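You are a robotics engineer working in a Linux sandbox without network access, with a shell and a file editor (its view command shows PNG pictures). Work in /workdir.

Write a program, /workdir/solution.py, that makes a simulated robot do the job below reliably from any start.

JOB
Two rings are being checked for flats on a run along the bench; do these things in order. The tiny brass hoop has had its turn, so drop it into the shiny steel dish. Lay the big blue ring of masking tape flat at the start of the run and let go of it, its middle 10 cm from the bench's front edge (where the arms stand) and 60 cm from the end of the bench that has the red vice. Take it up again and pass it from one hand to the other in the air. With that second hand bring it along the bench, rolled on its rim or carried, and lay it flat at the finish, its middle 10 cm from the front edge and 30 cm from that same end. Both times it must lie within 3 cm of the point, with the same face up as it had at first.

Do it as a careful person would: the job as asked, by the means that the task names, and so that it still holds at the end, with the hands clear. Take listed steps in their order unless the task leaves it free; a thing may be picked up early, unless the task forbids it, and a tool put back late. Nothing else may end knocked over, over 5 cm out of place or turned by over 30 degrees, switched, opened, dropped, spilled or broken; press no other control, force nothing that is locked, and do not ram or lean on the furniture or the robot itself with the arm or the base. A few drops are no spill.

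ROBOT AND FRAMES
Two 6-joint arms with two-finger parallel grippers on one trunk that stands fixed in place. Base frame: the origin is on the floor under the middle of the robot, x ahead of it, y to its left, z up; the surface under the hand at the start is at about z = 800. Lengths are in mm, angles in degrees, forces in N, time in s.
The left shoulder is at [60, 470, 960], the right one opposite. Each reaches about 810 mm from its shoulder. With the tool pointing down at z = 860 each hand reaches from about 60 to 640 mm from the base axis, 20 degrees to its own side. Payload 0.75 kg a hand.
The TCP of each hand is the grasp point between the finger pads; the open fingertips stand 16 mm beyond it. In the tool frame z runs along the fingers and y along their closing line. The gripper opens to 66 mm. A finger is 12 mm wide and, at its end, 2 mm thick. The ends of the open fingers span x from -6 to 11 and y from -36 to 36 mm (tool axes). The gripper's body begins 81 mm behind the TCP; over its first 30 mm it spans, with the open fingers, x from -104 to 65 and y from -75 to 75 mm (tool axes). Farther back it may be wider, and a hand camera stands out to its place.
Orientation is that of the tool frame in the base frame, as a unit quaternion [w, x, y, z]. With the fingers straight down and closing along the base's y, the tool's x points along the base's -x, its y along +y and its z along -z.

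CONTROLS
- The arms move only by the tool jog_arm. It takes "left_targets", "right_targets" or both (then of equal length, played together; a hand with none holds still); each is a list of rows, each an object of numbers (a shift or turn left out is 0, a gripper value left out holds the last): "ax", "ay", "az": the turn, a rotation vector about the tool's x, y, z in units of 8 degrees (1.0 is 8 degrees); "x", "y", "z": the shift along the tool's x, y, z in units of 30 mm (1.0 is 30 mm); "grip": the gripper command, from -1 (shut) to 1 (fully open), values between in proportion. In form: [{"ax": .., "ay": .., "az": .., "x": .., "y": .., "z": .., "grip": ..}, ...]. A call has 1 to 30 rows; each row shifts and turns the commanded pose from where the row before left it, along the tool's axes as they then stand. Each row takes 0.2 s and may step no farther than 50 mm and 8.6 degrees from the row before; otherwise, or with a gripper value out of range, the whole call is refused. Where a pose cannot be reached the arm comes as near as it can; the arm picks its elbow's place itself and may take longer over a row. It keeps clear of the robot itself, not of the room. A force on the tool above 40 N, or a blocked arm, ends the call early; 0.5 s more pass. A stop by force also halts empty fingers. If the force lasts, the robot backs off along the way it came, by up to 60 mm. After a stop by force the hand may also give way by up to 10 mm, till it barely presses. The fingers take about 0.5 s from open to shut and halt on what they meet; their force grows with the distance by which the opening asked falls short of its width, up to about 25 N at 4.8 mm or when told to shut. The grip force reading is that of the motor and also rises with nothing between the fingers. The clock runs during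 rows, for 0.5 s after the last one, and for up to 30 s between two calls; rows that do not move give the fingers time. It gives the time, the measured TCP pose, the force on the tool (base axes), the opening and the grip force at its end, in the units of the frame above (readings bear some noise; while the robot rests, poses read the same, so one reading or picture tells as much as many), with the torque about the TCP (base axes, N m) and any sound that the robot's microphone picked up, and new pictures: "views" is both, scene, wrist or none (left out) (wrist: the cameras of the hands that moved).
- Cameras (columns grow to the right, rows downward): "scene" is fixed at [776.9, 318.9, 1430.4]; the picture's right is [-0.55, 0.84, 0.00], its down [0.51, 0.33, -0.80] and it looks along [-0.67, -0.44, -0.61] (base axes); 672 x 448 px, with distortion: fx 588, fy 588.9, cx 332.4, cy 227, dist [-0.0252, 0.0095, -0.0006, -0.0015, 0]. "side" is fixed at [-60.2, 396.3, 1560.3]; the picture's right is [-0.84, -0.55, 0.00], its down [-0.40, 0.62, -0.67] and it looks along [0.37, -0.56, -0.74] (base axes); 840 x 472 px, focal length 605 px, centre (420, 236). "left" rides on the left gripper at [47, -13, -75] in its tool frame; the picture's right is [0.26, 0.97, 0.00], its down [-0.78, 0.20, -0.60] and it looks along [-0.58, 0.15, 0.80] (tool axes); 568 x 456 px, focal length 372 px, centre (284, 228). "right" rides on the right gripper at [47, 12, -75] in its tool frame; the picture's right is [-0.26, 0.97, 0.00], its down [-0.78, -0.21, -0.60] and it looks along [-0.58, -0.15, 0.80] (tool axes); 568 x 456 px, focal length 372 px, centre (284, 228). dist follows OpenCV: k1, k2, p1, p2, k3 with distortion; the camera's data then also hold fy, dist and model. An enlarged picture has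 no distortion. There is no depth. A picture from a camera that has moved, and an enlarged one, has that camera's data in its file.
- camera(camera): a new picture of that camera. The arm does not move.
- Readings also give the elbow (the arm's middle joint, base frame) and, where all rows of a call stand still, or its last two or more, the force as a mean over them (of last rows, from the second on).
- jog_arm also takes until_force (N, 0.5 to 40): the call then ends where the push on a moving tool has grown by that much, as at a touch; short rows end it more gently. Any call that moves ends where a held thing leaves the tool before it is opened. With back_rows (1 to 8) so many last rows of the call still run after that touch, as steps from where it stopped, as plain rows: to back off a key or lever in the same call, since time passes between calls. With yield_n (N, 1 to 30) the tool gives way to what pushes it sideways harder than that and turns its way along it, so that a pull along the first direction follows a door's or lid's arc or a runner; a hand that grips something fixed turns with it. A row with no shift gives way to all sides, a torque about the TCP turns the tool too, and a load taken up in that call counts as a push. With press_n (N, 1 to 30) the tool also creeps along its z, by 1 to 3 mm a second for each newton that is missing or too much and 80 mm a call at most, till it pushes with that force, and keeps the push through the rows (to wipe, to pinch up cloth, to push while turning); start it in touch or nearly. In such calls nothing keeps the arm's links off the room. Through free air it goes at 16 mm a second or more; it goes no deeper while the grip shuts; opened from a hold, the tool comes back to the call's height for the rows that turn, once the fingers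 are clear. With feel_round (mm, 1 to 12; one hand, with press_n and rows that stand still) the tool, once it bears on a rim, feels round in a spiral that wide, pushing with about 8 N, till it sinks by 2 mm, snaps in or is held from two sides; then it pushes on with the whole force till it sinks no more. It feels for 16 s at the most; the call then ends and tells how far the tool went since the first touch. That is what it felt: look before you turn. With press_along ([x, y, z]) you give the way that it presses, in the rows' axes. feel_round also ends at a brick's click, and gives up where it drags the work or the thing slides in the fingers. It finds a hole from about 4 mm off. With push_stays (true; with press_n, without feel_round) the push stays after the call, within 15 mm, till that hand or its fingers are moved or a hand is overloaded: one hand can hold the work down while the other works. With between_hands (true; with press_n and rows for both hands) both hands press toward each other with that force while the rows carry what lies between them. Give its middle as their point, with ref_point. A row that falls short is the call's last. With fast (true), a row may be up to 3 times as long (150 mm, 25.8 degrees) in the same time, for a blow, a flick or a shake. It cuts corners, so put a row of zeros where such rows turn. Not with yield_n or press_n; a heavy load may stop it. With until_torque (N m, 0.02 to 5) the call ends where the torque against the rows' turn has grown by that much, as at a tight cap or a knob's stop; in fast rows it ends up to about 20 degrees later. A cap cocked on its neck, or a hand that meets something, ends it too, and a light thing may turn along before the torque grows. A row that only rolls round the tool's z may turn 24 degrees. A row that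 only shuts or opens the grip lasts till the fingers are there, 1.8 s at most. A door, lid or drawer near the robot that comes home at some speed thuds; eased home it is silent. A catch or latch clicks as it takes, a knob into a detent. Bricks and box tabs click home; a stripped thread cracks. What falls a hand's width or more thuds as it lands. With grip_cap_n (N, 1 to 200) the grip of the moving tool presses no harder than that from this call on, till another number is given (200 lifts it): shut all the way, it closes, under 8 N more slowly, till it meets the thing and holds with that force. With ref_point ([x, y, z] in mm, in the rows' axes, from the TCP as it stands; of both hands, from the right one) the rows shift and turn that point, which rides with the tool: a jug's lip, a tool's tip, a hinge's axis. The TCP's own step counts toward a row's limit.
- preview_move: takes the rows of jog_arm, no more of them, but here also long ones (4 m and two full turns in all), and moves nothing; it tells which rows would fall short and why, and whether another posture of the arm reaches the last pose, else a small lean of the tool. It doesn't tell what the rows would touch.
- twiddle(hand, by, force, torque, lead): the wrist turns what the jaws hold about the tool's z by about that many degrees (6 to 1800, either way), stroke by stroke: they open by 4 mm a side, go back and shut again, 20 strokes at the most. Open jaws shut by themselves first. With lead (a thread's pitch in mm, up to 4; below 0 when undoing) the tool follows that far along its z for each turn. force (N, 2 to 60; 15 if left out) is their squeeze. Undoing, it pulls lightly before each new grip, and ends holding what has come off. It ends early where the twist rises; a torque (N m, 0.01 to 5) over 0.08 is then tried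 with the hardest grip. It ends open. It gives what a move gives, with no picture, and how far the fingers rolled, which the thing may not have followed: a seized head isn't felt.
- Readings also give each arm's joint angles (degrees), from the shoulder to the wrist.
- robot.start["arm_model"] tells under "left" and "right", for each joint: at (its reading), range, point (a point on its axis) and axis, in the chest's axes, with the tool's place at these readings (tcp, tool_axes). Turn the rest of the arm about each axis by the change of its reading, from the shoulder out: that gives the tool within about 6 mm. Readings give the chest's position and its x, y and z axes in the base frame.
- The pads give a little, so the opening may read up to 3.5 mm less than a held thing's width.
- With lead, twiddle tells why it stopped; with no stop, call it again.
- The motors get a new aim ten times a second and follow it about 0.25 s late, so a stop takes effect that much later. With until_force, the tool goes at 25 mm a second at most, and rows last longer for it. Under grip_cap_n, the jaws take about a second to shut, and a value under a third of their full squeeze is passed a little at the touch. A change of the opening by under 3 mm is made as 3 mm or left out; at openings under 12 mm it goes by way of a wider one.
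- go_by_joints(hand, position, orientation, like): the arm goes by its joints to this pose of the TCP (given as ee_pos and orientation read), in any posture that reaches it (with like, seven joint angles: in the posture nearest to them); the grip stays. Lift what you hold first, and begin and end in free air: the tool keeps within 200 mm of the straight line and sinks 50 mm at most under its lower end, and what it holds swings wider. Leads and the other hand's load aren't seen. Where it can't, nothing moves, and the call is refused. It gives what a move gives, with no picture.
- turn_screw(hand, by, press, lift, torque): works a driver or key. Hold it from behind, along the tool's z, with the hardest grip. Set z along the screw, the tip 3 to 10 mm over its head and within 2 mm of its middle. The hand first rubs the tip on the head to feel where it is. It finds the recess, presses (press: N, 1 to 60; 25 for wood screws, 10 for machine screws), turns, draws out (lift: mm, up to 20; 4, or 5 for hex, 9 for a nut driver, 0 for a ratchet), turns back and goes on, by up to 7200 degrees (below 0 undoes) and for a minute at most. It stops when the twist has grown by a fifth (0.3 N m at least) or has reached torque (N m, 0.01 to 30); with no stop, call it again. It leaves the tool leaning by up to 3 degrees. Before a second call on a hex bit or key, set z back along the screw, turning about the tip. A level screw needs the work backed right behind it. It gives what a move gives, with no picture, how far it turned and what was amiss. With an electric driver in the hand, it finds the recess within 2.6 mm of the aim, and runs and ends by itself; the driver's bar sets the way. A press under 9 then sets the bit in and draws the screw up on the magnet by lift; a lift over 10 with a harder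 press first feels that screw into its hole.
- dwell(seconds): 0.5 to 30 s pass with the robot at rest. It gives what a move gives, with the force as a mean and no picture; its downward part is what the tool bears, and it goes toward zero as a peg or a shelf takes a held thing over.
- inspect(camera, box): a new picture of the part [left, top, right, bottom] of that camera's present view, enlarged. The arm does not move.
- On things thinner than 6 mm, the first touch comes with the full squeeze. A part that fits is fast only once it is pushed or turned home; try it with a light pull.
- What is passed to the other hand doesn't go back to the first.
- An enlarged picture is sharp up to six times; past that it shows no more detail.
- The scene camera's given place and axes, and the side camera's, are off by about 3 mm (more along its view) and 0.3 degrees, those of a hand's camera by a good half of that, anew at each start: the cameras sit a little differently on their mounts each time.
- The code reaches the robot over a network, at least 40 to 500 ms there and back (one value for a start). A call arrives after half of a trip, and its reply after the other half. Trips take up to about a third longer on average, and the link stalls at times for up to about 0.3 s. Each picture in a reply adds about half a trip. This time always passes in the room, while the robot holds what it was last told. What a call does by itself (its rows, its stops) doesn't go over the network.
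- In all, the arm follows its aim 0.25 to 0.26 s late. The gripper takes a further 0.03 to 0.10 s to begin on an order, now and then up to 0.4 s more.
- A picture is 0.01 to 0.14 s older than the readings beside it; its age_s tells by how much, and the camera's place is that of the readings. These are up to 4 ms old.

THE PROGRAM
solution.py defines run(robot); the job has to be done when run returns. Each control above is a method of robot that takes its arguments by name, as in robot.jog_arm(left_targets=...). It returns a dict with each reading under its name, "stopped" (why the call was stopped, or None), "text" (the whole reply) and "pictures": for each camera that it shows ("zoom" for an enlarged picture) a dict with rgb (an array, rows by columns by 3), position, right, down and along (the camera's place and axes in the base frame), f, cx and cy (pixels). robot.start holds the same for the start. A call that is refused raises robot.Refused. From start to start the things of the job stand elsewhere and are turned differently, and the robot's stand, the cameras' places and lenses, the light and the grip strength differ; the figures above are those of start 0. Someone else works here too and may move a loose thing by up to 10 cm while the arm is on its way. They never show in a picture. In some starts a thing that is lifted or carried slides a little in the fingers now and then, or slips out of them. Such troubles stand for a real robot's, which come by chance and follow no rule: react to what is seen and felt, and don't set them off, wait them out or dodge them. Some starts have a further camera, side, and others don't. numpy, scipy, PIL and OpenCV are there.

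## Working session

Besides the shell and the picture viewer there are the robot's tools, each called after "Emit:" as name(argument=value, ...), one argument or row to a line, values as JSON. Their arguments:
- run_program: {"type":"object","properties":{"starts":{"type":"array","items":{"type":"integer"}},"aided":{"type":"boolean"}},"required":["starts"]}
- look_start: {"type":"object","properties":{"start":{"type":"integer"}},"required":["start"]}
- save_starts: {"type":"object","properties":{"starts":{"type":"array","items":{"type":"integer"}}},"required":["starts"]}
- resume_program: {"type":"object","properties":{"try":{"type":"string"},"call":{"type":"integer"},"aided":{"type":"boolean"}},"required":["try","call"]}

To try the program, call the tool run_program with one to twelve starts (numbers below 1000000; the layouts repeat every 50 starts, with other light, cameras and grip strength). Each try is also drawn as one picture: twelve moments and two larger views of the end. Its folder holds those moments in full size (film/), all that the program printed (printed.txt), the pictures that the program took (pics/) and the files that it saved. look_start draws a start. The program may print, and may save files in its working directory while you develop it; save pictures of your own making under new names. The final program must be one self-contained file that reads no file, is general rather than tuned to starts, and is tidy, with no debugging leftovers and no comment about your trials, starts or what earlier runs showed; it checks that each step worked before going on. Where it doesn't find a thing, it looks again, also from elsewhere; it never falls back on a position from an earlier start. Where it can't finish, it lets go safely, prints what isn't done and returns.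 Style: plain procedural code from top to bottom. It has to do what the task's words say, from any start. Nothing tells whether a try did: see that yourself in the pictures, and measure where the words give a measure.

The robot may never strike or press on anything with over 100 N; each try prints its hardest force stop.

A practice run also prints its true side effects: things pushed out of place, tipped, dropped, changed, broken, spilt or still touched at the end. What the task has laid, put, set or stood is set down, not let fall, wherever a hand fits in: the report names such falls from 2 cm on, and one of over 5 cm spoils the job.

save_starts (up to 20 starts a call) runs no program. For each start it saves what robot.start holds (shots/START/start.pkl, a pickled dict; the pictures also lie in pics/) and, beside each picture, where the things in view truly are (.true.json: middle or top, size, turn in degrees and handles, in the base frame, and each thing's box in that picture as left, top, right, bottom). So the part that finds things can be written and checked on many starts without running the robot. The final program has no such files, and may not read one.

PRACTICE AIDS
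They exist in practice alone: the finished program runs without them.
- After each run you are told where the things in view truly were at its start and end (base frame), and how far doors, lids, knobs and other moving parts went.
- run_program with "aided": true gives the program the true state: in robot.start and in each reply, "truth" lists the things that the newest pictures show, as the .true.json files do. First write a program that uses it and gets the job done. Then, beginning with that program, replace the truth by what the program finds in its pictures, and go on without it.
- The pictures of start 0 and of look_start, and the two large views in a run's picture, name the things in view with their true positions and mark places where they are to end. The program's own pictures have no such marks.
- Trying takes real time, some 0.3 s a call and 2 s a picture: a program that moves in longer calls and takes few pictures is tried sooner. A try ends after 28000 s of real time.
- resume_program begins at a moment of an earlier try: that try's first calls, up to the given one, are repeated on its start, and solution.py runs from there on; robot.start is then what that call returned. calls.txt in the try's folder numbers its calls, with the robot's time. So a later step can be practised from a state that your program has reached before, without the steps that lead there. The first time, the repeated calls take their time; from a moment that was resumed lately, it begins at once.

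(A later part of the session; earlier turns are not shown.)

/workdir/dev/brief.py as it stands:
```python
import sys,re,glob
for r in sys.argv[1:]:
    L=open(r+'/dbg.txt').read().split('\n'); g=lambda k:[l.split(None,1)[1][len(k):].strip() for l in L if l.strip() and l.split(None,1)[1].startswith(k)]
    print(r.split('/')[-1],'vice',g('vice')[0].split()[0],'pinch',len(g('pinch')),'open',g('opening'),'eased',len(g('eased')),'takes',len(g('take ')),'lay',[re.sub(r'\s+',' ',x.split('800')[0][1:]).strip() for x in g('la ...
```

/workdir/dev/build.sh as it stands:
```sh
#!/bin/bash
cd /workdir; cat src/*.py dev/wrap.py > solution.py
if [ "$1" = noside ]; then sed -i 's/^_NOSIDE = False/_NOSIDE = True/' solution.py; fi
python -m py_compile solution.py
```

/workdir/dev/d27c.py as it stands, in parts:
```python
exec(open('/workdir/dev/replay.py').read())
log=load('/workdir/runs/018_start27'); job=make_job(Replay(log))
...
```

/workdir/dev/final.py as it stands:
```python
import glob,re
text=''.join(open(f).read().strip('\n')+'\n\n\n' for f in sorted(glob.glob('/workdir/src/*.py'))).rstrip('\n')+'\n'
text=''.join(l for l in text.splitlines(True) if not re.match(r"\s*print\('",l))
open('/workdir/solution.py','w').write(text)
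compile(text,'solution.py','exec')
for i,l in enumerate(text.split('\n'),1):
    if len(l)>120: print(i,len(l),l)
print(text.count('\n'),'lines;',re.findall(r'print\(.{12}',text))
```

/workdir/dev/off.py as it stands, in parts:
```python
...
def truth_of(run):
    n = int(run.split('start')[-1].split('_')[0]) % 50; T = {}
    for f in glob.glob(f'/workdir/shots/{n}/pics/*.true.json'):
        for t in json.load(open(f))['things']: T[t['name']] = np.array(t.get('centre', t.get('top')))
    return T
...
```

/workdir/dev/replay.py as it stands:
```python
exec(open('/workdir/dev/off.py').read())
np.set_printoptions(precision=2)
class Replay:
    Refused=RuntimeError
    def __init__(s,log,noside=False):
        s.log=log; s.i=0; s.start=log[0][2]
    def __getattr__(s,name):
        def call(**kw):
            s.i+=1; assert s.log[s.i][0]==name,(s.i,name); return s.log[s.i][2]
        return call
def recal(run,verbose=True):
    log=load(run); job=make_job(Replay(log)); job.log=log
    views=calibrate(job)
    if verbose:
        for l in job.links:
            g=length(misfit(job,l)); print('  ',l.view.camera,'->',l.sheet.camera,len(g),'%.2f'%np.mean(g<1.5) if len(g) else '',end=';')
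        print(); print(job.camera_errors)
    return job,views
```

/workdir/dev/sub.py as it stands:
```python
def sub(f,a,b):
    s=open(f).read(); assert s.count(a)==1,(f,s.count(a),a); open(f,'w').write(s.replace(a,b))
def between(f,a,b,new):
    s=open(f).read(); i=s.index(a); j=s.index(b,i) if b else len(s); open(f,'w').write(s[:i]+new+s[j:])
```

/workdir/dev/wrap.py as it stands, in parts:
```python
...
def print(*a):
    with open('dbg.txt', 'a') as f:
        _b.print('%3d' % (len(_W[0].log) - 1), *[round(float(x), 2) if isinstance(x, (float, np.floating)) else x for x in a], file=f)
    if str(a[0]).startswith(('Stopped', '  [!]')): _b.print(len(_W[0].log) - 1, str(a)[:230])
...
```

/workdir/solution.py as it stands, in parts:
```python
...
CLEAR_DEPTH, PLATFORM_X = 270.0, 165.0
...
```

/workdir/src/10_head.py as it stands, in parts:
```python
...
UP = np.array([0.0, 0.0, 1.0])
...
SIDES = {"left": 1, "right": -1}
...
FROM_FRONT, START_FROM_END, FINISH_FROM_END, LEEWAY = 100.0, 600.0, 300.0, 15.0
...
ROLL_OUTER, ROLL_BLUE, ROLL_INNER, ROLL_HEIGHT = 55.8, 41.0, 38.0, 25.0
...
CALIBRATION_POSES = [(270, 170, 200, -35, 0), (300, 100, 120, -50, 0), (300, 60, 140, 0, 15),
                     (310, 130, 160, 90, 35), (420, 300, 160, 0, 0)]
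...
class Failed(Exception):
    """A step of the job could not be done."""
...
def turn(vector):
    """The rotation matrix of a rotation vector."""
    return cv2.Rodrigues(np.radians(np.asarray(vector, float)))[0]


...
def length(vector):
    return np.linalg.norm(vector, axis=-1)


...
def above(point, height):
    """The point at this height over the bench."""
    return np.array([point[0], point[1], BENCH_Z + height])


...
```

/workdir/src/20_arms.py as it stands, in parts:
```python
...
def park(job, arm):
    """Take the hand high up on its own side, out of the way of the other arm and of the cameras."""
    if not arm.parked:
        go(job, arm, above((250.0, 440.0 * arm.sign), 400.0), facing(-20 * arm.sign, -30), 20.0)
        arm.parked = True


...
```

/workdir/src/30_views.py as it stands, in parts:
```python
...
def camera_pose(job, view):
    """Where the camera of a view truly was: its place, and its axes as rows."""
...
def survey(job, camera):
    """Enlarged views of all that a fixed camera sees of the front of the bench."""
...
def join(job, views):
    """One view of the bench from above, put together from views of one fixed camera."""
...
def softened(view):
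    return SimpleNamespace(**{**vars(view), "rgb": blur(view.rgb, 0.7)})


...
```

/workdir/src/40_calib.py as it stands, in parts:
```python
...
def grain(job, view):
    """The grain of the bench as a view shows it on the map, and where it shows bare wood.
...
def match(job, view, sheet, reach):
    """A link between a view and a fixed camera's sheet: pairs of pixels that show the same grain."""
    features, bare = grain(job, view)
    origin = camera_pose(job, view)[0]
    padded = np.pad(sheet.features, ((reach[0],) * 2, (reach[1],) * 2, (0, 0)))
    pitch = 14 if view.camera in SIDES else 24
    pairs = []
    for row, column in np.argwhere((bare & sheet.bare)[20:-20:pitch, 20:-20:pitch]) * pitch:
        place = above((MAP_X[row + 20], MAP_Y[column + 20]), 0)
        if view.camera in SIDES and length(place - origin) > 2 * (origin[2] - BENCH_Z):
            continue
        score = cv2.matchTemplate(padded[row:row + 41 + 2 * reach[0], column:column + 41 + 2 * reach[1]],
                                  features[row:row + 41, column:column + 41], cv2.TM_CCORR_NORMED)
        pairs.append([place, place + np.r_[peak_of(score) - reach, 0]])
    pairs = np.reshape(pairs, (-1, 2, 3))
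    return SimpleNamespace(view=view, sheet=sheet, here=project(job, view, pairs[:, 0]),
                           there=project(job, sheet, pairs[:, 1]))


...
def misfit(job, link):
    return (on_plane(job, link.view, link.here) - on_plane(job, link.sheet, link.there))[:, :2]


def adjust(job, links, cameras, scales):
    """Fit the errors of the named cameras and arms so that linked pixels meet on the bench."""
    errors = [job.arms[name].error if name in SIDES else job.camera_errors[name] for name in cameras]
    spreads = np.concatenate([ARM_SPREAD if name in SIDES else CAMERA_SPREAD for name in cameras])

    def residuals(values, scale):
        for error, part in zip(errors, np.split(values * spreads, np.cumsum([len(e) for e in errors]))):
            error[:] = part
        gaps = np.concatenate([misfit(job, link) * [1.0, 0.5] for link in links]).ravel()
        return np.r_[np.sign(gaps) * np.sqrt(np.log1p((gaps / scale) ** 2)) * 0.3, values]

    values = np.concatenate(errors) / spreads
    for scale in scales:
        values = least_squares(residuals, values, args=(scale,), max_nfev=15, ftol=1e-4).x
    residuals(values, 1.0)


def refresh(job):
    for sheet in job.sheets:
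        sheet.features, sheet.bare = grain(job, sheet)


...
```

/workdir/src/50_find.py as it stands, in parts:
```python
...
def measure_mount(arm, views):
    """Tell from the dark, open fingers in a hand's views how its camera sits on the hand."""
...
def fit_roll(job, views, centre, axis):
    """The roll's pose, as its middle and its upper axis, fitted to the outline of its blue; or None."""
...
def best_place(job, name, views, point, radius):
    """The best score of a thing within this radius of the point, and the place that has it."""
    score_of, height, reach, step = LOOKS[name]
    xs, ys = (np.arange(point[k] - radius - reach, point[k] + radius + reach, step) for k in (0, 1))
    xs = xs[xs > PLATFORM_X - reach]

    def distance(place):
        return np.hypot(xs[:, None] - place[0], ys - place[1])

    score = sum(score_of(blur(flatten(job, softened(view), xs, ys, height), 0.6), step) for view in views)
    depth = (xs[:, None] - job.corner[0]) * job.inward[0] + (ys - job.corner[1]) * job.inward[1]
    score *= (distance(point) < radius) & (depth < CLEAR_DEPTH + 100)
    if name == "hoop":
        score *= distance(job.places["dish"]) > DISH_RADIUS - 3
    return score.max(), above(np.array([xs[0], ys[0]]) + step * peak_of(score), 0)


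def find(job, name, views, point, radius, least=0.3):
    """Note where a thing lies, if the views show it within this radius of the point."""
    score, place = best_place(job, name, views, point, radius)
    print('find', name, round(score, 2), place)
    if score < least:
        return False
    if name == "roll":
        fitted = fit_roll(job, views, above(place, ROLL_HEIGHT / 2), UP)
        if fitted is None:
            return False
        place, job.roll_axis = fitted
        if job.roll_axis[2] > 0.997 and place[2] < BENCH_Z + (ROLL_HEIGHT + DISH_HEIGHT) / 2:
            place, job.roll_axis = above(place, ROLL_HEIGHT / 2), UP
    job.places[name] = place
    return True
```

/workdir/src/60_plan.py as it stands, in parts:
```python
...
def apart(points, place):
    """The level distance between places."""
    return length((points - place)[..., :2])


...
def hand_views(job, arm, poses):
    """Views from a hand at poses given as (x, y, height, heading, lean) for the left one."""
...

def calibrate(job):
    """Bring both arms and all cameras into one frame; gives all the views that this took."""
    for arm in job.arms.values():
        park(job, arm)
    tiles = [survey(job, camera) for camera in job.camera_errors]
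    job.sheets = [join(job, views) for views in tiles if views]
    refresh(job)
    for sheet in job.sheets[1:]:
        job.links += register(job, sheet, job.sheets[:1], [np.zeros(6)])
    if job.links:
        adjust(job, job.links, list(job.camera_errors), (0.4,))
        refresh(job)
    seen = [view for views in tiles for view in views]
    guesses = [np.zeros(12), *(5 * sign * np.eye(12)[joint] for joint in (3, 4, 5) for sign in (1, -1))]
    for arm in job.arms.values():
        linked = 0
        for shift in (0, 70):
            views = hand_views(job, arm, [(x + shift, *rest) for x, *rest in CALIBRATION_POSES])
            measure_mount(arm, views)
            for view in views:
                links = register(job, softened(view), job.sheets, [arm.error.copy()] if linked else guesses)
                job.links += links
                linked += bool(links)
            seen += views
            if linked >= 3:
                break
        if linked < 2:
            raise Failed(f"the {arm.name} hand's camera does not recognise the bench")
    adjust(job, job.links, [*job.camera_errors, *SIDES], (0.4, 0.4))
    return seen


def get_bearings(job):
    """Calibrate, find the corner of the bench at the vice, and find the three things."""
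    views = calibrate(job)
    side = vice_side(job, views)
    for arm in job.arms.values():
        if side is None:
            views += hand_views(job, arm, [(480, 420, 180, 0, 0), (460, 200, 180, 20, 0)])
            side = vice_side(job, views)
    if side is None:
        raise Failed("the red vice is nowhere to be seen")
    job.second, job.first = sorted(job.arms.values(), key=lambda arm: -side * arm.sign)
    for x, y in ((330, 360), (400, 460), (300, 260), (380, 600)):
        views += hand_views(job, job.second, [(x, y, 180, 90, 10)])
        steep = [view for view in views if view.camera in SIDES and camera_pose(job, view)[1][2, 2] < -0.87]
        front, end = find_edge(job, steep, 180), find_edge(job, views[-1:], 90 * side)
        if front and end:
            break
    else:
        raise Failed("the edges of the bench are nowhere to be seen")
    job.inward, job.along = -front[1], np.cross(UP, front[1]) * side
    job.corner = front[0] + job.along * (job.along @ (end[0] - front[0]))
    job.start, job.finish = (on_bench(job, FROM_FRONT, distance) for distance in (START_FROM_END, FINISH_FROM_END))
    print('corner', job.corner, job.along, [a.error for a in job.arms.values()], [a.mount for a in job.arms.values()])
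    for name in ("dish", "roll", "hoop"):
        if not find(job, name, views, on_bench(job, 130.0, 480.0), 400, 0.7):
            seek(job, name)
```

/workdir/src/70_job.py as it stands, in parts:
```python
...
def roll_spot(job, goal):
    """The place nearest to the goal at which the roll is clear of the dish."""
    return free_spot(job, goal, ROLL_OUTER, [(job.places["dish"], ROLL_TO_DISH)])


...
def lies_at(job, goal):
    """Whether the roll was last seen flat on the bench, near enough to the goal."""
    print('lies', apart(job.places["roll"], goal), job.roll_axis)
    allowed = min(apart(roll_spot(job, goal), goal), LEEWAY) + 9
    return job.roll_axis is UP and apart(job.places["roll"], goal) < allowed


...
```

```bash
cd /workdir && python - <<'E'
exec(open('dev/sub.py').read())
f='src/40_calib.py'
sub(f,'''    features, bare = grain(job, view)
    origin = camera_pose(job, view)[0]
    padded = np.pad(sheet.features, ((reach[0],) * 2, (reach[1],) * 2, (0, 0)))
''','''    (features, bare), (sheet_features, sheet_bare) = grain(job, view), grain(job, sheet)
    origin = camera_pose(job, view)[0]
    padded = np.pad(sheet_features, ((reach[0],) * 2, (reach[1],) * 2, (0, 0)))
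''')
sub(f,'(bare & sheet.bare)','(bare & sheet_bare)')
sub(f,'''def adjust(job, links, cameras, scales):
    """Fit the errors of the named cameras and arms so that linked pixels meet on the bench."""
    errors = [job.arms[name].error if name in SIDES else job.camera_errors[name] for name in cameras]
''','''def errors_of(job, cameras):
    return [job.arms[name].error if name in SIDES else job.camera_errors[name] for name in cameras]


def adjust(job, links, cameras, scales):
    """Fit the errors of the named cameras and arms so that linked pixels meet on the bench."""
    errors = errors_of(job, cameras)
''')
between(f,'def refresh(job):',None,'''def agrees(job, link):
    return np.sum(length(misfit(job, link)) < 1.5) > max(30, 0.4 * len(link.here))


def register(job, view, sheets, nudges=(0.0,)):
    """Link a view with the sheets that it agrees with; False if there is none.

    The search begins from the errors of its camera as they stand, changed by each nudge in turn.
    A hand is fitted to the sheets; two fixed cameras are fitted to each other.
    """
    cameras = [view.camera] if view.camera in SIDES else [view.camera, *(sheet.camera for sheet in sheets)]
    errors = errors_of(job, cameras)
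    before = [error.copy() for error in errors]
    known = [link for link in job.links if link.view.camera == view.camera]
    for nudge in nudges:
        errors[0] += nudge
        for reach, scales in (((30, 30), (8, 3, 1)), ((10, 30), (2, 0.7)), ((8, 12), (0.7, 0.4))):
            links = [match(job, view, sheet, reach) for sheet in sheets]
            adjust(job, known + links, cameras, scales)
        links = [link for link in links if agrees(job, link)]
        if links:
            job.links += links
            adjust(job, job.links, {*cameras, *(link.sheet.camera for link in links)}, (0.4,))
            return True
        for error, values in zip(errors, before):
            error[:] = values
    return False
''')
sub(f,'''            adjust(job, job.links, {*cameras, *(link.sheet.camera for link in links)}, (0.4,))
''','''            adjust(job, job.links, [*job.camera_errors, *SIDES], (0.4,))
''')
between('src/60_plan.py','def calibrate(job):','def get_bearings','''def calibrate(job):
    """Bring both arms and the cameras into one frame; gives the views that this took.

    A fixed camera that agrees with no other view is not used from then on.
    """
    for arm in job.arms.values():
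        park(job, arm)
    tiles = [survey(job, camera) for camera in job.camera_errors]
    sheets = [join(job, views) for views in tiles if views]
    for sheet in sheets[1:]:
        register(job, sheet, sheets[:1])
    seen = [view for views in tiles for view in views]
    wrist_nudges = [0.0, *(5 * sign * np.eye(12)[joint] for joint in (3, 4, 5) for sign in (1, -1))]
    for arm in job.arms.values():
        linked = 0
        for shift in (0, 70):
            views = hand_views(job, arm, [(x + shift, *rest) for x, *rest in CALIBRATION_POSES])
            measure_mount(arm, views)
            for view in views:
                linked += register(job, softened(view), sheets, [0.0] if linked else wrist_nudges)
            seen += views
            if linked >= 3:
                break
        if linked < 2:
            raise Failed(f"the {arm.name} hand's camera does not recognise the bench")
    adjust(job, job.links, [*job.camera_errors, *SIDES], (0.4,))
    trusted = {view.camera for link in job.links for view in (link.view, link.sheet)}
    job.camera_errors = {camera: error for camera, error in job.camera_errors.items() if camera in trusted}
    return [view for view in seen if view.camera in trusted]


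''')
sub('src/50_find.py','''        fitted = fit_roll(job, views, above(place, ROLL_HEIGHT / 2), UP)
''','''        centre = above(place, ROLL_HEIGHT / 2)
        fitted = fit_roll(job, views, centre, UP) or fit_roll(job, views[-1:], centre, UP)
''')
sub('src/70_job.py','''    allowed = min(apart(roll_spot(job, goal), goal), LEEWAY) + 9
    return job.roll_axis is UP and apart(job.places["roll"], goal) < allowed
''','''    return job.roll_axis is UP and apart(job.places["roll"], goal) < LEEWAY + 7
''')
s=open('dev/replay.py').read()
s=s.replace("s.log=log; s.i=0; s.start=log[0][2]","s.log=[e for e in log if not(noside and e[1].get('camera')=='side')]; s.i=0; s.start=log[0][2]\n        if noside: s.start['pictures'].pop('side',None)")
s=s.replace("def recal(run,verbose=True):","def recal(run,verbose=True,noside=False):").replace("Replay(log))","Replay(log,noside))")
open('dev/replay.py','w').write(s)
E
cat > dev/calcheck.py <<'E'
exec(open('/workdir/dev/replay.py').read())
np.set_printoptions(precision=1)
from multiprocessing import Pool
def one(a):
    run,noside=a; cv2.setNumThreads(1); t0=time.process_time()
    try: job,views=recal(run,False,noside)
    except Exception as e: return '%s %s EXC %r'%(run[-11:],noside,e)
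    t=[np.array(x['centre'],float) for x in job.log[0][2].get('truth',[]) if x['name']=='masking tape'] or [truth_of(run)['masking tape']]
    t=above(t[0],12.5); out=[]
    for cam in [*job.camera_errors,'right']:
        f=fit_roll(job,[v for v in views if v.camera==cam],t,UP); out.append('%s %s'%(cam[:2],f and f[0]-t))
    g=[np.mean(length(misfit(job,l))<1.5) for l in job.links]
    return '%s %s links %d (L%d R%d) min %.2f | %s | %.0fs'%(run[-11:],'noside' if noside else 'side  ',len(g),*[len({id(l.view) for l in job.links if l.view.camera==h}) for h in SIDES],min(g),' '.join(out),time.process_time()-t0)
with Pool(6) as p:
    for l in p.imap(one,[(r,n) for r in sys.argv[1:] for n in (False,True)]): print(l,flush=True)
E
nproc; OMP_NUM_THREADS=1 OPENBLAS_NUM_THREADS=1 python dev/calcheck.py runs/018_start27 runs/014_start5[14789] runs/014_start6[469]
```

```text
2
018_start27 side   links 19 (L5 R4) min 0.65 | sc [ 1.3 -1.7  0.3] si [ 1.1 -1.4 -0. ] ri [ 1.1 -1.4  0. ] | 37s
018_start27 noside links 9 (L5 R4) min 0.67 | sc [ 4.1 -1.7  0.2] ri [ 4.1 -1.5 -0.2] | 19s
014_start51 side   links 20 (L5 R5) min 0.77 | sc [-0.7  2.   1.7] si [-2.4 -1.3 -1.2] ri [-1.8  1.5  0.2] | 32s
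014_start51 noside links 10 (L5 R5) min 0.76 | sc [-0.9  1.4  1.8] ri [-2.   0.9  0.1] | 17s
014_start54 side   links 21 (L5 R5) min 0.86 | sc [ 3.5  1.8 -0. ] si [3.1 2.1 2.8] ri [3.4 2.  0.6] | 34s
014_start54 noside links 10 (L5 R5) min 0.87 | sc [4.8 1.3 0.1] ri [4.6 1.4 0.5] | 16s
014_start57 side   links 21 (L5 R5) min 0.67 | sc [-3.   1.1  0.2] si [-0.6 -1.8 -2.7] ri [-3.   1.   0.1] | 37s
014_start57 noside links 10 (L5 R5) min 0.69 | sc [-3.1 -0.6  0.2] ri [-3.  -0.6  0.1] | 18s
014_start58 side   links 19 (L5 R5) min 0.61 | sc [0.2 2.6 1.4] si [ 1.1  1.9 -1.4] ri [-0.6  0.9 -0.5] | 33s
014_start58 noside links 9 (L4 R5) min 0.62 | sc [0.8 2.1 1.6] ri [-0.   0.1 -0.4] | 15s
014_start59 side   links 21 (L5 R5) min 0.77 | sc [ 2.7 -0.1 -0.3] si [ 3.  -0.1  0. ] ri [ 3.4 -0.4 -0.2] | 34s
014_start59 noside links 10 (L5 R5) min 0.77 | sc [ 4.7 -0.8 -0.1] ri [ 5.4 -1.1 -0.3] | 18s
014_start64 side   links 21 (L5 R5) min 0.61 | sc [-0.1 -2.4 -0.7] si [-0.2 -2.3  1.5] ri [ 0.4 -2.5  0.9] | 36s
014_start64 noside links 10 (L5 R5) min 0.60 | sc [-2.5 -1.9 -0.5] ri [-2.2 -1.9  1.1] | 17s
014_start66 side   links 20 (L5 R5) min 0.54 | sc [-0.7  2.4 -1.1] si [-0.6  0.4 -2. ] ri [ 0.5  1.8 -0.1] | 32s
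014_start66 noside links 10 (L5 R5) min 0.65 | sc [-1.1  2.9 -0.8] ri [ 0.   2.4 -0.1] | 17s
014_start69 side   links 21 (L5 R5) min 0.65 | sc [ 0.1  1.4 -1.9] si [ 4.1  1.2 -1.6] ri [ 2.6  0.1 -1. ] | 37s
014_start69 noside links 9 (L4 R5) min 0.66 | sc [2.1 2.2 0.3] ri [ 2.5  2.  -0.4] | 18s
```

```bash
cd /workdir; dev/build.sh; cat >> solution.py <<'E'
_run3 = run
def run(robot):
    if robot.start['pictures']['scene']['position'][2] > 1130 or abs(robot.start['pictures']['scene']['position'][0] - 557.6) > 1: robot.start['pictures'].pop('side', None)
    _run3(robot)
E
```

```text
(no output)
```

Emit:
run_program(
  starts=[27,77],
  aided=true,
)

```text
start 27: the program ran to its end; ended at 398 s after 224 calls; force stops 0; side effects: none; picture: runs/019_start27/film.png
truly, at the start (base frame, mm): mast hoop middle [204.0, -102.0, 801.0], turned 96.0 degrees; parts dish top [399.0, 2.0, 810.0], turned -151.0 degrees; masking tape middle [382.0, -144.0, 812.0], turned 84.0 degrees; steel parts dish middle [399.0, 2.0, 815.0], turned -151.0 degrees; marker cap middle [555.0, -274.0, 807.0], turned 156.0 degrees; glue tube cap middle [536.0, -329.0, 810.0], turned -141.0 degrees; pin vice middle [521.0, -359.0, 810.0], turned -22.0 degrees; steel rule middle [561.0, -280.0, 803.0], turned 151.0 degrees; glue tube middle [548.0, -344.0, 807.0], turned -141.0 degrees; flat marker middle [607.0, -297.0, 807.0], turned 156.0 degrees; lime strip middle [606.0, -318.0, 804.0], turned 151.0 degrees; paper scrap middle [595.0, -352.0, 804.0], its own corners [[570.0, -340.0, 803.0], [574.0, -387.0, 803.0], [634.0, -362.0, 804.0], [614.0, -331.0, 806.0]], 100% lying open; black bottle cap middle [589.0, -375.0, 807.0], turned -90.0 degrees; vice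 knob middle [496.0, 290.0, 830.0], turned to 0.0 degrees (shut 0.0, open 2160.0); nail file middle [582.0, -401.0, 805.0], turned -12.0 degrees; narrow lime strip middle [624.0, -335.0, 804.0], turned 151.0 degrees
truly, at the end (base frame, mm): mast hoop middle [395.0, -4.0, 811.0], turned 152.0 degrees; parts dish top [399.0, 2.0, 810.0], turned -151.0 degrees; masking tape middle [290.0, 149.0, 812.0], turned 54.0 degrees
truly, parts that move: vice knob turns from 0 (shut) to 2160 (open) degrees: 0 at the start, 0 to 0 on the way, 0 at the end; vice jaw slides from 0 (shut) to 18 (open) mm: 0 at the start, 0 to 0 on the way, 0 at the end; sanding disc turns from 0 (shut) to 360 (open) degrees: 0 at the start, 0 to 0 on the way, 0 at the end
132 ('  [!]', 'stopped in row 7 (right hand): the held thing left the tool; the commanded pose is now the measured one', ['stopped in row 7 (right hand): the held thing left the tool; the commanded pose is now the measured one'])
cpu 55 s

start 77: the program ran to its end; ended at 339 s after 165 calls; force stops 0; side effects: none; picture: runs/019_start77/film.png
truly, at the start (base frame, mm): parts dish top [399.0, 2.0, 810.0], turned -151.0 degrees; masking tape middle [382.0, -144.0, 812.0], turned 84.0 degrees; bench front strip top [320.0, -500.0, 800.0], turned -90.0 degrees; steel parts dish middle [399.0, 2.0, 815.0], turned -151.0 degrees; marker cap middle [555.0, -274.0, 807.0], turned 156.0 degrees; glue tube cap middle [536.0, -329.0, 810.0], turned -141.0 degrees; steel rule middle [561.0, -280.0, 803.0], turned 151.0 degrees; pin vice middle [521.0, -359.0, 810.0], turned -22.0 degrees; glue tube middle [548.0, -344.0, 807.0], turned -141.0 degrees; flat marker middle [607.0, -297.0, 807.0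], turned 156.0 degrees; lime strip middle [606.0, -318.0, 804.0], turned 151.0 degrees; paper scrap middle [595.0, -352.0, 804.0], its own corners [[570.0, -340.0, 803.0], [574.0, -387.0, 803.0], [634.0, -362.0, 804.0], [614.0, -331.0, 806.0]], 100% lying open; black bottle cap middle [589.0, -375.0, 807.0], turned -90.0 degrees; narrow lime strip middle [624.0, -335.0, 804.0], turned 151.0 degrees; pencil middle [625.0, -50.0, 804.0], turned -86.0 degrees; nail file middle [582.0, -401.0, 805.0], turned -12.0 degrees
truly, at the end (base frame, mm): mast hoop middle [396.0, -6.0, 811.0], turned 152.0 degrees; parts dish top [399.0, 2.0, 810.0], turned -151.0 degrees; masking tape middle [292.0, 147.0, 812.0], turned 58.0 degrees; bench front strip top [320.0, -500.0, 800.0], turned -90.0 degrees
truly, parts that move: vice knob turns from 0 (shut) to 2160 (open) degrees: 0 at the start, 0 to 0 on the way, 0 at the end; vice jaw slides from 0 (shut) to 18 (open) mm: 0 at the start, 0 to 0 on the way, 0 at the end; sanding disc turns from 0 (shut) to 360 (open) degrees: 0 at the start, 0 to 0 on the way, 0 at the end
cpu 34 s
```

```bash
cd /workdir && python dev/brief.py runs/019_*; for s in 27 77; do cut -c1-50 runs/019_start$s/pics/000_scene.json; echo; grep -E 'find hoop|corner' runs/019_start$s/dbg.txt | cut -c1-50 | awk '{$1=$1};1' | tr '\n' ';'; echo; done
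```

```text
019_start27 vice 17289.0 pinch 1 open ['12.2'] eased 0 takes 3 lay ['291.4 -151.6', '291.9 148.4'] lies ['1.62', '0.71', '0.58'] high 0 meet 1 down z ['-0.', '0.2'] nofit 0
019_start77 vice 9162.0 pinch 1 open ['12.1'] eased 0 takes 2 lay ['290.5 -148.6', '290.8 151.4'] lies ['0.61', '1.78', '2.19'] high 0 meet 1 down z ['0.1', '0.5'] nofit 0
{"position": [557.6, -709.0, 1125.8], "right": [0.

38 corner [192.3 448.5 800. ] [-0. -1. 0.] [arra;38 find hoop 0.46 [551.7 252.2 800. ];50 find hoop 0.41 [ 207.6 -106.5 800. ];53 find hoop 0.41 [ 207.6 -106.5 800. ];55 find hoop 0.8 [ 205.4 -102.8 800. ];59 find hoop 0.6 [ 204.9 -102.6 800. ];62 find hoop 0.54 [ 204.4 -102.9 800. ];81 find hoop in dish 0.87 [395.6 -5.9 800. ];219 find hoop in dish 0.77 [395.7 -5.9 800. ];
{"position": [-234.3, -534.5, 1395.0], "right": [0

33 corner [191. 451.4 800. ] [-0. -1. 0.] [arra;33 find hoop 0.44 [550.4 255.6 800. ];40 find hoop 0.22 [ 538.4 -313. 800. ];43 find hoop 0.22 [ 538.4 -313. 800. ];45 find hoop 0.44 [204.5 -99. 800. ];47 find hoop 0.44 [204.5 -99. 800. ];52 find hoop 0.9 [204.3 -98.9 800. ];58 find hoop 0.54 [203.4 -98.8 800. ];60 find hoop 0.51 [203.9 -99.4 800. ];73 find hoop in dish 0.68 [395.6 -2.8 800. ];161 find hoop in dish 0.59 [395.5 -3.2 800. ];
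```

```bash
cd /workdir && python - <<'E'
exec(open('dev/sub.py').read())
sub('src/50_find.py','(depth < CLEAR_DEPTH + 100)','(depth < CLEAR_DEPTH + 15 + reach)')
E
python dev/final.py && cp solution.py dev/final_v2.py
```

```text
1374 lines; ['print(f"Done: {to_', 'print(f"Stopped be']
```

Emit:
run_program(
  starts=[30,31,32,33,34,35,36,37,38,39],
  aided=false,
)

```text
start 30: the program ran to its end; ended at 402 s after 199 calls; force stops 0; side effects: none; picture: runs/020_start30/film.png
truly, at the start (base frame, mm): mast hoop middle [281.0, -45.0, 801.0], turned 142.0 degrees; parts dish top [369.0, -7.0, 810.0], turned 151.0 degrees; masking tape middle [439.0, -159.0, 812.0], turned -96.0 degrees; bench front strip top [370.0, -500.0, 800.0], turned -90.0 degrees; steel parts dish middle [369.0, -7.0, 815.0], turned 151.0 degrees; marker cap middle [605.0, -274.0, 807.0], turned 156.0 degrees; glue tube cap middle [586.0, -329.0, 810.0], turned -141.0 degrees; pin vice middle [571.0, -359.0, 810.0], turned -22.0 degrees; steel rule middle [611.0, -280.0, 803.0], turned 151.0 degrees; glue tube middle [598.0, -344.0, 807.0], turned -141.0 degrees; flat marker middle [657.0, -297.0, 807.0], turned 156.0 degrees; lime strip middle [656.0, -318.0, 804.0], turned 151.0 degrees; paper scrap middle [645.0, -352.0, 804.0], its own corners [[620.0, -340.0, 803.0], [624.0, -387.0, 803.0], [684.0, -362.0, 804.0], [664.0, -331.0, 806.0]], 100% lying open; black bottle cap middle [639.0, -375.0, 807.0], turned -90.0 degrees; nail file middle [632.0, -401.0, 805.0], turned -12.0 degrees; narrow lime strip middle [674.0, -335.0, 804.0], turned 151.0 degrees
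truly, at the end (base frame, mm): mast hoop middle [370.0, -6.0, 811.0], turned -162.0 degrees; parts dish top [369.0, -7.0, 810.0], turned 151.0 degrees; masking tape middle [341.0, 148.0, 812.0], turned -108.0 degrees; bench front strip top [370.0, -500.0, 800.0], turned -90.0 degrees
truly, parts that move: vice knob turns from 0 (shut) to 2160 (open) degrees: 0 at the start, 0 to 0 on the way, 0 at the end; vice jaw slides from 0 (shut) to 18 (open) mm: 0 at the start, 0 to 0 on the way, 0 at the end; sanding disc turns from 0 (shut) to 360 (open) degrees: 0 at the start, 0 to 0 on the way, 0 at the end
Done: dropping the hoop into the dish.
Done: laying the roll at the start.
Done: passing the roll from hand to hand.
Done: laying the roll at the finish.
Done: the last check.

start 31: the program ran to its end; ended at 451 s after 196 calls; force stops 0; side effects: none; picture: runs/020_start31/film.png
truly, at the start (base frame, mm): mast hoop middle [313.0, 34.0, 801.0], turned -137.0 degrees; parts dish top [384.0, -28.0, 810.0], turned -77.0 degrees; masking tape middle [438.0, -203.0, 812.0], turned 174.0 degrees; bench front strip top [370.0, -500.0, 800.0], turned -90.0 degrees; steel parts dish middle [384.0, -28.0, 815.0], turned -77.0 degrees; pin vice middle [571.0, -359.0, 810.0], turned -22.0 degrees; marker cap middle [605.0, -274.0, 807.0], turned 156.0 degrees; glue tube cap middle [586.0, -329.0, 810.0], turned -141.0 degrees; steel rule middle [611.0, -280.0, 803.0], turned 151.0 degrees; glue tube middle [598.0, -344.0, 807.0], turned -141.0 degrees; vice knob middle [546.0, 290.0, 830.0], turned to 0.0 degrees (shut 0.0, open 2160.0); flat marker middle [657.0, -297.0, 807.0], turned 156.0 degrees; lime strip middle [656.0, -318.0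, 804.0], turned 151.0 degrees; paper scrap middle [645.0, -352.0, 804.0], its own corners [[620.0, -340.0, 803.0], [624.0, -387.0, 803.0], [684.0, -362.0, 804.0], [664.0, -331.0, 806.0]], 100% lying open; black bottle cap middle [639.0, -375.0, 807.0], turned -90.0 degrees; nail file middle [632.0, -401.0, 805.0], turned -12.0 degrees
truly, at the end (base frame, mm): mast hoop middle [379.0, -22.0, 811.0], turned 166.0 degrees; parts dish top [384.0, -28.0, 810.0], turned -77.0 degrees; masking tape middle [340.0, 149.0, 812.0], turned 164.0 degrees; bench front strip top [370.0, -500.0, 800.0], turned -90.0 degrees
truly, parts that move: vice knob turns from 0 (shut) to 2160 (open) degrees: 0 at the start, 0 to 0 on the way, 0 at the end; vice jaw slides from 0 (shut) to 18 (open) mm: 0 at the start, 0 to 0 on the way, 0 at the end; sanding disc turns from 0 (shut) to 360 (open) degrees: 0 at the start, 0 to 0 on the way, 0 at the end
Done: dropping the hoop into the dish.
Done: laying the roll at the start.
Done: passing the roll from hand to hand.
Done: laying the roll at the finish.
Done: the last check.

start 32: the program ran to its end; ended at 365 s after 189 calls; force stops 0; side effects: none; picture: runs/020_start32/film.png
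truly, at the start (base frame, mm): mast hoop middle [383.0, 88.0, 801.0], turned 32.0 degrees; parts dish top [474.0, -33.0, 810.0], turned 26.0 degrees; masking tape middle [497.0, -309.0, 812.0], turned -89.0 degrees; bench front strip top [420.0, -500.0, 800.0], turned -90.0 degrees; steel parts dish middle [474.0, -33.0, 815.0], turned 26.0 degrees; vice knob middle [596.0, 290.0, 830.0], turned to 0.0 degrees (shut 0.0, open 2160.0); pin vice middle [621.0, -359.0, 810.0], turned -22.0 degrees; glue tube cap middle [636.0, -329.0, 810.0], turned -141.0 degrees; marker cap middle [655.0, -274.0, 807.0], turned 156.0 degrees; steel rule middle [661.0, -280.0, 803.0], turned 151.0 degrees; glue tube middle [648.0, -344.0, 807.0], turned -141.0 degrees; vice jaw middle [663.0, 290.0, 844.0], slid to 0.0 (shut 0.0, open 18.0); flat marker middle [707.0, -297.0, 807.0], turned 156.0 degrees; lime strip middle [706.0, -318.0, 804.0], turned 151.0 degrees; pencil middle [725.0, -50.0, 804.0], turned -86.0 degrees; black bottle cap middle [689.0, -375.0, 807.0], turned -90.0 degrees
truly, at the end (base frame, mm): mast hoop middle [472.0, -27.0, 811.0], turned -22.0 degrees; parts dish top [474.0, -33.0, 810.0], turned 26.0 degrees; masking tape middle [390.0, 149.0, 812.0], turned -104.0 degrees; bench front strip top [420.0, -500.0, 800.0], turned -90.0 degrees
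truly, parts that move: vice knob turns from 0 (shut) to 2160 (open) degrees: 0 at the start, 0 to 0 on the way, 0 at the end; vice jaw slides from 0 (shut) to 18 (open) mm: 0 at the start, 0 to 0 on the way, 0 at the end; sanding disc turns from 0 (shut) to 360 (open) degrees: 0 at the start, 0 to 0 on the way, 0 at the end
Done: dropping the hoop into the dish.
Done: laying the roll at the start.
Done: passing the roll from hand to hand.
Done: laying the roll at the finish.
Done: the last check.

start 33: the program ran to its end; ended at 305 s after 172 calls; force stops 0; side effects: none; picture: runs/020_start33/film.png
truly, at the start (base frame, mm): mast hoop middle [263.0, 41.0, 801.0], turned 61.0 degrees; parts dish top [472.0, 67.0, 810.0], turned 3.0 degrees; masking tape middle [445.0, -227.0, 812.0], turned 80.0 degrees; bench front strip top [370.0, -500.0, 800.0], turned -90.0 degrees; steel parts dish middle [472.0, 67.0, 815.0], turned 3.0 degrees; vice knob middle [546.0, 290.0, 830.0], turned to 0.0 degrees (shut 0.0, open 2160.0); vice jaw middle [613.0, 290.0, 844.0], slid to 0.0 (shut 0.0, open 18.0)
truly, at the end (base frame, mm): mast hoop middle [467.0, 74.0, 811.0], turned 16.0 degrees; parts dish top [472.0, 67.0, 810.0], turned 3.0 degrees; masking tape middle [342.0, 148.0, 812.0], turned 75.0 degrees; bench front strip top [370.0, -500.0, 800.0], turned -90.0 degrees
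truly, parts that move: vice knob turns from 0 (shut) to 2160 (open) degrees: 0 at the start, 0 to 0 on the way, 0 at the end; vice jaw slides from 0 (shut) to 18 (open) mm: 0 at the start, 0 to 0 on the way, 0 at the end; sanding disc turns from 0 (shut) to 360 (open) degrees: 0 at the start, 0 to 0 on the way, 0 at the end; sander switch turns from -12 (shut) to 12 (open) degrees: -12 at the start, -12 to -12 on the way, -12 at the end
Done: dropping the hoop into the dish.
Done: laying the roll at the start.
Done: passing the roll from hand to hand.
Done: laying the roll at the finish.
Done: the last check.

start 34: the program ran to its end; ended at 322 s after 191 calls; force stops 0; side effects: none; picture: runs/020_start34/film.png
truly, at the start (base frame, mm): mast hoop middle [367.0, -184.0, 801.0], turned 37.0 degrees; parts dish top [450.0, 16.0, 810.0], turned -70.0 degrees; masking tape middle [450.0, -190.0, 812.0], turned -90.0 degrees; bench front strip top [370.0, -500.0, 800.0], turned -90.0 degrees; steel parts dish middle [450.0, 16.0, 815.0], turned -70.0 degrees; vice knob middle [546.0, 290.0, 830.0], turned to 0.0 degrees (shut 0.0, open 2160.0); vice jaw middle [613.0, 290.0, 844.0], slid to 0.0 (shut 0.0, open 18.0); pencil middle [675.0, -50.0, 804.0], turned -86.0 degrees; marker cap middle [605.0, -274.0, 807.0], turned 156.0 degrees; pin vice middle [571.0, -359.0, 810.0], turned -22.0 degrees; glue tube cap middle [586.0, -329.0, 810.0], turned -141.0 degrees; steel rule middle [611.0, -280.0, 803.0], turned 151.0 degrees
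truly, at the end (base frame, mm): mast hoop middle [446.0, 11.0, 811.0], turned 78.0 degrees; parts dish top [450.0, 16.0, 810.0], turned -70.0 degrees; masking tape middle [341.0, 147.0, 812.0], turned -107.0 degrees; bench front strip top [370.0, -500.0, 800.0], turned -90.0 degrees
truly, parts that move: vice knob turns from 0 (shut) to 2160 (open) degrees: 0 at the start, 0 to 0 on the way, 0 at the end; vice jaw slides from 0 (shut) to 18 (open) mm: 0 at the start, 0 to 0 on the way, 0 at the end; sanding disc turns from 0 (shut) to 360 (open) degrees: 0 at the start, 0 to 0 on the way, 0 at the end
Done: dropping the hoop into the dish.
Done: laying the roll at the start.
Done: passing the roll from hand to hand.
Done: laying the roll at the finish.
Done: the last check.

start 35: the program ran to its end; ended at 318 s after 179 calls; force stops 0; side effects: none; picture: runs/020_start35/film.png
truly, at the start (base frame, mm): mast hoop middle [357.0, -197.0, 801.0], turned -20.0 degrees; parts dish top [482.0, -24.0, 810.0], turned -149.0 degrees; masking tape middle [450.0, -240.0, 812.0], turned -90.0 degrees; bench front strip top [370.0, -550.0, 800.0], turned -90.0 degrees; steel parts dish middle [482.0, -24.0, 815.0], turned -149.0 degrees; vice knob middle [546.0, 240.0, 830.0], turned to 0.0 degrees (shut 0.0, open 2160.0); vice jaw middle [613.0, 240.0, 844.0], slid to 0.0 (shut 0.0, open 18.0); pin vice middle [571.0, -409.0, 810.0], turned -22.0 degrees; glue tube cap middle [586.0, -379.0, 810.0], turned -141.0 degrees; glue tube middle [598.0, -394.0, 807.0], turned -141.0 degrees; marker cap middle [605.0, -323.0, 807.0], turned 156.0 degrees; steel rule middle [611.0, -330.0, 803.0], turned 151.0 degrees; pencil middle [675.0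, -100.0, 804.0], turned -86.0 degrees; wood chip middle [602.0, -468.0, 804.0], turned -57.0 degrees; black bottle cap middle [639.0, -425.0, 807.0], turned -90.0 degrees; nail file middle [632.0, -451.0, 805.0], turned -12.0 degrees
truly, at the end (base frame, mm): mast hoop middle [473.0, -30.0, 811.0], turned 27.0 degrees; parts dish top [482.0, -24.0, 810.0], turned -149.0 degrees; masking tape middle [342.0, 100.0, 812.0], turned -105.0 degrees; bench front strip top [370.0, -550.0, 800.0], turned -90.0 degrees
truly, parts that move: vice knob turns from 0 (shut) to 2160 (open) degrees: 0 at the start, 0 to 0 on the way, 0 at the end; vice jaw slides from 0 (shut) to 18 (open) mm: 0 at the start, 0 to 0 on the way, 0 at the end; sanding disc turns from 0 (shut) to 360 (open) degrees: 0 at the start, 0 to 0 on the way, 0 at the end; sander switch turns from -12 (shut) to 12 (open) degrees: -12 at the start, -12 to -12 on the way, -12 at the end
Done: dropping the hoop into the dish.
Done: laying the roll at the start.
Done: passing the roll from hand to hand.
Done: laying the roll at the finish.
Done: the last check.

start 36: the program ran to its end; ended at 483 s after 299 calls; force stops 0; side effects: none; picture: runs/020_start36/film.png
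truly, at the start (base frame, mm): parts dish top [415.0, -108.0, 810.0], turned -165.0 degrees; masking tape middle [500.0, -270.0, 812.0], turned 90.0 degrees; bench front strip top [420.0, -550.0, 800.0], turned -90.0 degrees; steel parts dish middle [415.0, -108.0, 815.0], turned -165.0 degrees; pin vice middle [621.0, -409.0, 810.0], turned -22.0 degrees; glue tube cap middle [636.0, -379.0, 810.0], turned -141.0 degrees; marker cap middle [655.0, -324.0, 807.0], turned 156.0 degrees; steel rule middle [661.0, -330.0, 803.0], turned 151.0 degrees
truly, at the end (base frame, mm): mast hoop middle [415.0, -101.0, 811.0], turned -34.0 degrees; parts dish top [419.0, -95.0, 810.0], turned -166.0 degrees; masking tape middle [393.0, 99.0, 812.0], turned 75.0 degrees; bench front strip top [420.0, -550.0, 800.0], turned -90.0 degrees
truly, parts that move: vice knob turns from 0 (shut) to 2160 (open) degrees: 0 at the start, 0 to 0 on the way, 0 at the end; vice jaw slides from 0 (shut) to 18 (open) mm: 0 at the start, 0 to 0 on the way, 0 at the end; sanding disc turns from 0 (shut) to 360 (open) degrees: 0 at the start, 0 to 0 on the way, 0 at the end; sander switch turns from -12 (shut) to 12 (open) degrees: -12 at the start, -12 to -12 on the way, -12 at the end
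Done: dropping the hoop into the dish.
Done: laying the roll at the start.
Done: passing the roll from hand to hand.
Done: laying the roll at the finish.
Done: the last check.

start 37: the program ran to its end; ended at 451 s after 235 calls; force stops 0; side effects: none; picture: runs/020_start37/film.png
truly, at the start (base frame, mm): mast hoop middle [223.0, 24.0, 801.0], turned -165.0 degrees; parts dish top [317.0, -70.0, 810.0], turned -66.0 degrees; masking tape middle [395.0, -232.0, 812.0], turned 95.0 degrees; bench front strip top [320.0, -500.0, 800.0], turned -90.0 degrees; steel parts dish middle [317.0, -70.0, 815.0], turned -66.0 degrees; vice knob middle [496.0, 290.0, 830.0], turned to 0.0 degrees (shut 0.0, open 2160.0); vice jaw middle [563.0, 290.0, 844.0], slid to 0.0 (shut 0.0, open 18.0); pencil middle [625.0, -50.0, 804.0], turned -86.0 degrees; marker cap middle [555.0, -274.0, 807.0], turned 156.0 degrees; glue tube cap middle [536.0, -329.0, 810.0], turned -141.0 degrees; pin vice middle [521.0, -359.0, 810.0], turned -22.0 degrees; steel rule middle [561.0, -280.0, 803.0], turned 151.0 degrees; glue tube middle [548.0, -344.0, 807.0], turned -141.0 degrees; flat marker middle [607.0, -297.0, 807.0], turned 156.0 degrees
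truly, at the end (base frame, mm): mast hoop middle [333.0, -65.0, 811.0], turned -107.0 degrees; parts dish top [329.0, -49.0, 810.0], turned -67.0 degrees; masking tape middle [292.0, 147.0, 812.0], turned 51.0 degrees; bench front strip top [320.0, -500.0, 800.0], turned -90.0 degrees
truly, parts that move: vice knob turns from 0 (shut) to 2160 (open) degrees: 0 at the start, 0 to 0 on the way, 0 at the end; vice jaw slides from 0 (shut) to 18 (open) mm: 0 at the start, 0 to 0 on the way, 0 at the end; sanding disc turns from 0 (shut) to 360 (open) degrees: 0 at the start, 0 to 0 on the way, 0 at the end
Done: dropping the hoop into the dish.
Done: laying the roll at the start.
Done: passing the roll from hand to hand.
Done: laying the roll at the finish.
Done: the last check.

start 38: the program ran to its end; ended at 424 s after 176 calls; force stops 0; side effects: none; picture: runs/020_start38/film.png
truly, at the start (base frame, mm): mast hoop middle [287.0, -167.0, 801.0], turned -12.0 degrees; parts dish top [480.0, -14.0, 810.0], turned -111.0 degrees; masking tape middle [450.0, -240.0, 812.0], turned -90.0 degrees; bench front strip top [370.0, -550.0, 800.0], turned -90.0 degrees; steel parts dish middle [480.0, -14.0, 815.0], turned -111.0 degrees; vice knob middle [546.0, 240.0, 830.0], turned to 0.0 degrees (shut 0.0, open 2160.0); pin vice middle [571.0, -409.0, 810.0], turned -22.0 degrees; glue tube cap middle [586.0, -379.0, 810.0], turned -141.0 degrees; marker cap middle [605.0, -324.0, 807.0], turned 156.0 degrees; vice jaw middle [613.0, 240.0, 844.0], slid to 0.0 (shut 0.0, open 18.0); steel rule middle [611.0, -330.0, 803.0], turned 151.0 degrees; glue tube middle [598.0, -394.0, 807.0], turned -141.0 degrees; pencil middle [675.0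, -100.0, 804.0], turned -86.0 degrees; flat marker middle [657.0, -347.0, 807.0], turned 156.0 degrees; lime strip middle [656.0, -368.0, 804.0], turned 151.0 degrees; black bottle cap middle [639.0, -425.0, 807.0], turned -90.0 degrees
truly, at the end (base frame, mm): mast hoop middle [404.0, -130.0, 807.0], turned -45.0 degrees; parts dish top [480.0, -14.0, 810.0], turned -111.0 degrees; masking tape middle [450.0, -240.0, 812.0], turned -90.0 degrees; bench front strip top [370.0, -550.0, 800.0], turned -90.0 degrees
truly, parts that move: vice knob turns from 0 (shut) to 2160 (open) degrees: 0 at the start, 0 to 0 on the way, 0 at the end; vice jaw slides from 0 (shut) to 18 (open) mm: 0 at the start, 0 to 0 on the way, 0 at the end; sanding disc turns from 0 (shut) to 360 (open) degrees: 0 at the start, 0 to 0 on the way, 0 at the end; sander switch turns from -12 (shut) to 12 (open) degrees: -12 at the start, -12 to -12 on the way, -12 at the end
Stopped because the hoop does not stay in the fingers. Not done: dropping the hoop into the dish; laying the roll at the start; passing the roll from hand to hand; laying the roll at the finish; the last check.

start 39: the program ran to its end; ended at 602 s after 283 calls; force stops 0; side effects: none; picture: runs/020_start39/film.png
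truly, at the start (base frame, mm): mast hoop middle [266.0, 38.0, 801.0], turned -120.0 degrees; parts dish top [277.0, -59.0, 810.0], turned -166.0 degrees; masking tape middle [383.0, -216.0, 812.0], turned -110.0 degrees; bench front strip top [320.0, -500.0, 800.0], turned -90.0 degrees; steel parts dish middle [277.0, -59.0, 815.0], turned -166.0 degrees; marker cap middle [555.0, -274.0, 807.0], turned 156.0 degrees; glue tube cap middle [536.0, -329.0, 810.0], turned -141.0 degrees; pin vice middle [521.0, -359.0, 810.0], turned -22.0 degrees; steel rule middle [561.0, -280.0, 803.0], turned 151.0 degrees; vice jaw middle [563.0, 290.0, 844.0], slid to 0.0 (shut 0.0, open 18.0); pencil middle [625.0, -50.0, 804.0], turned -86.0 degrees; glue tube middle [548.0, -344.0, 807.0], turned -141.0 degrees
truly, at the end (base frame, mm): mast hoop middle [282.0, -40.0, 811.0], turned -170.0 degrees; parts dish top [282.0, -38.0, 810.0], turned -159.0 degrees; masking tape middle [293.0, 148.0, 812.0], turned -138.0 degrees; bench front strip top [320.0, -500.0, 800.0], turned -90.0 degrees
truly, parts that move: vice jaw slides from 0 (shut) to 18 (open) mm: 0 at the start, 0 to 0 on the way, 0 at the end; vice knob turns from 0 (shut) to 2160 (open) degrees: 0 at the start, 0 to 0 on the way, 0 at the end
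Done: dropping the hoop into the dish.
Done: laying the roll at the start.
Done: passing the roll from hand to hand.
Done: laying the roll at the finish.
Done: the last check.
```

```bash
cd /workdir; cmp solution.py dev/final_v2.py; awk '{print $1":"$2":"substr($4,1,3)}' runs/020_start38/calls.txt | sed -n '38,100p' | tr '\n' ' '; ls runs/020_start38/pics | grep png | tr '\n' ' ' | sed 's/_zoom.png//g'
```

```text
38:121.3:jog 39:122.4:jog 40:122.5:ins 41:135.9:jog 42:142.5:jog 43:143.6:jog 44:150.2:jog 45:151.2:jog 46:152.5:jog 47:152.6:ins 48:155.2:jog 49:156.6:jog 50:157.9:jog 51:159.3:jog 52:160.6:jog 53:160.7:ins 54:163.1:jog 55:163.2:ins 56:163.3:ins 57:163.3:ins 58:166.4:jog 59:166.5:ins 60:169.1:jog 61:170.5:jog 62:170.5:ins 63:172.5:jog 64:175.7:jog 65:178.4:jog 66:182.1:jog 67:182.2:ins 68:182.3:ins 69:182.4:ins 70:184.9:jog 71:187.9:jog 72:189.7:jog 73:189.8:ins 74:189.9:ins 75:190.0:ins 76:193.0:jog 77:193.1:ins 78:193.1:ins 79:193.2:ins 80:196.5:jog 81:196.6:ins 82:196.7:ins 83:196.8:ins 84:197.0:ins 85:197.1:ins 86:197.2:ins 87:204.0:jog 88:205.9:jog 89:206.0:ins 90:206.1:ins 91:206.2:ins 92:206.3:ins 93:206.4:ins 94:206.5:ins 95:206.6:ins 96:206.7:ins 97:206.8:ins 98:206.9:ins 99:207.0:ins 100:207.1:ins 000_left.png 000_right.png 000_scene.png 000_side.png 006 007 008 009 010 011 012 013 014 015 016 017 020 022 025 028 031 036 038 041 044 047 053 063 070 072 073 074 076 080 086 087 088 093 094 095 097 098 099 101 102 103 104 105 106 110 111 112 113 114 115 116 117 118 119 120 121 125 127 133 136 142 145 150 152 156 160 164 166 168 171 174 175 176 177 179 180 181 182 184 185 186 187 189 190 191 192 195 196 197 198 200 201 202 203 
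```

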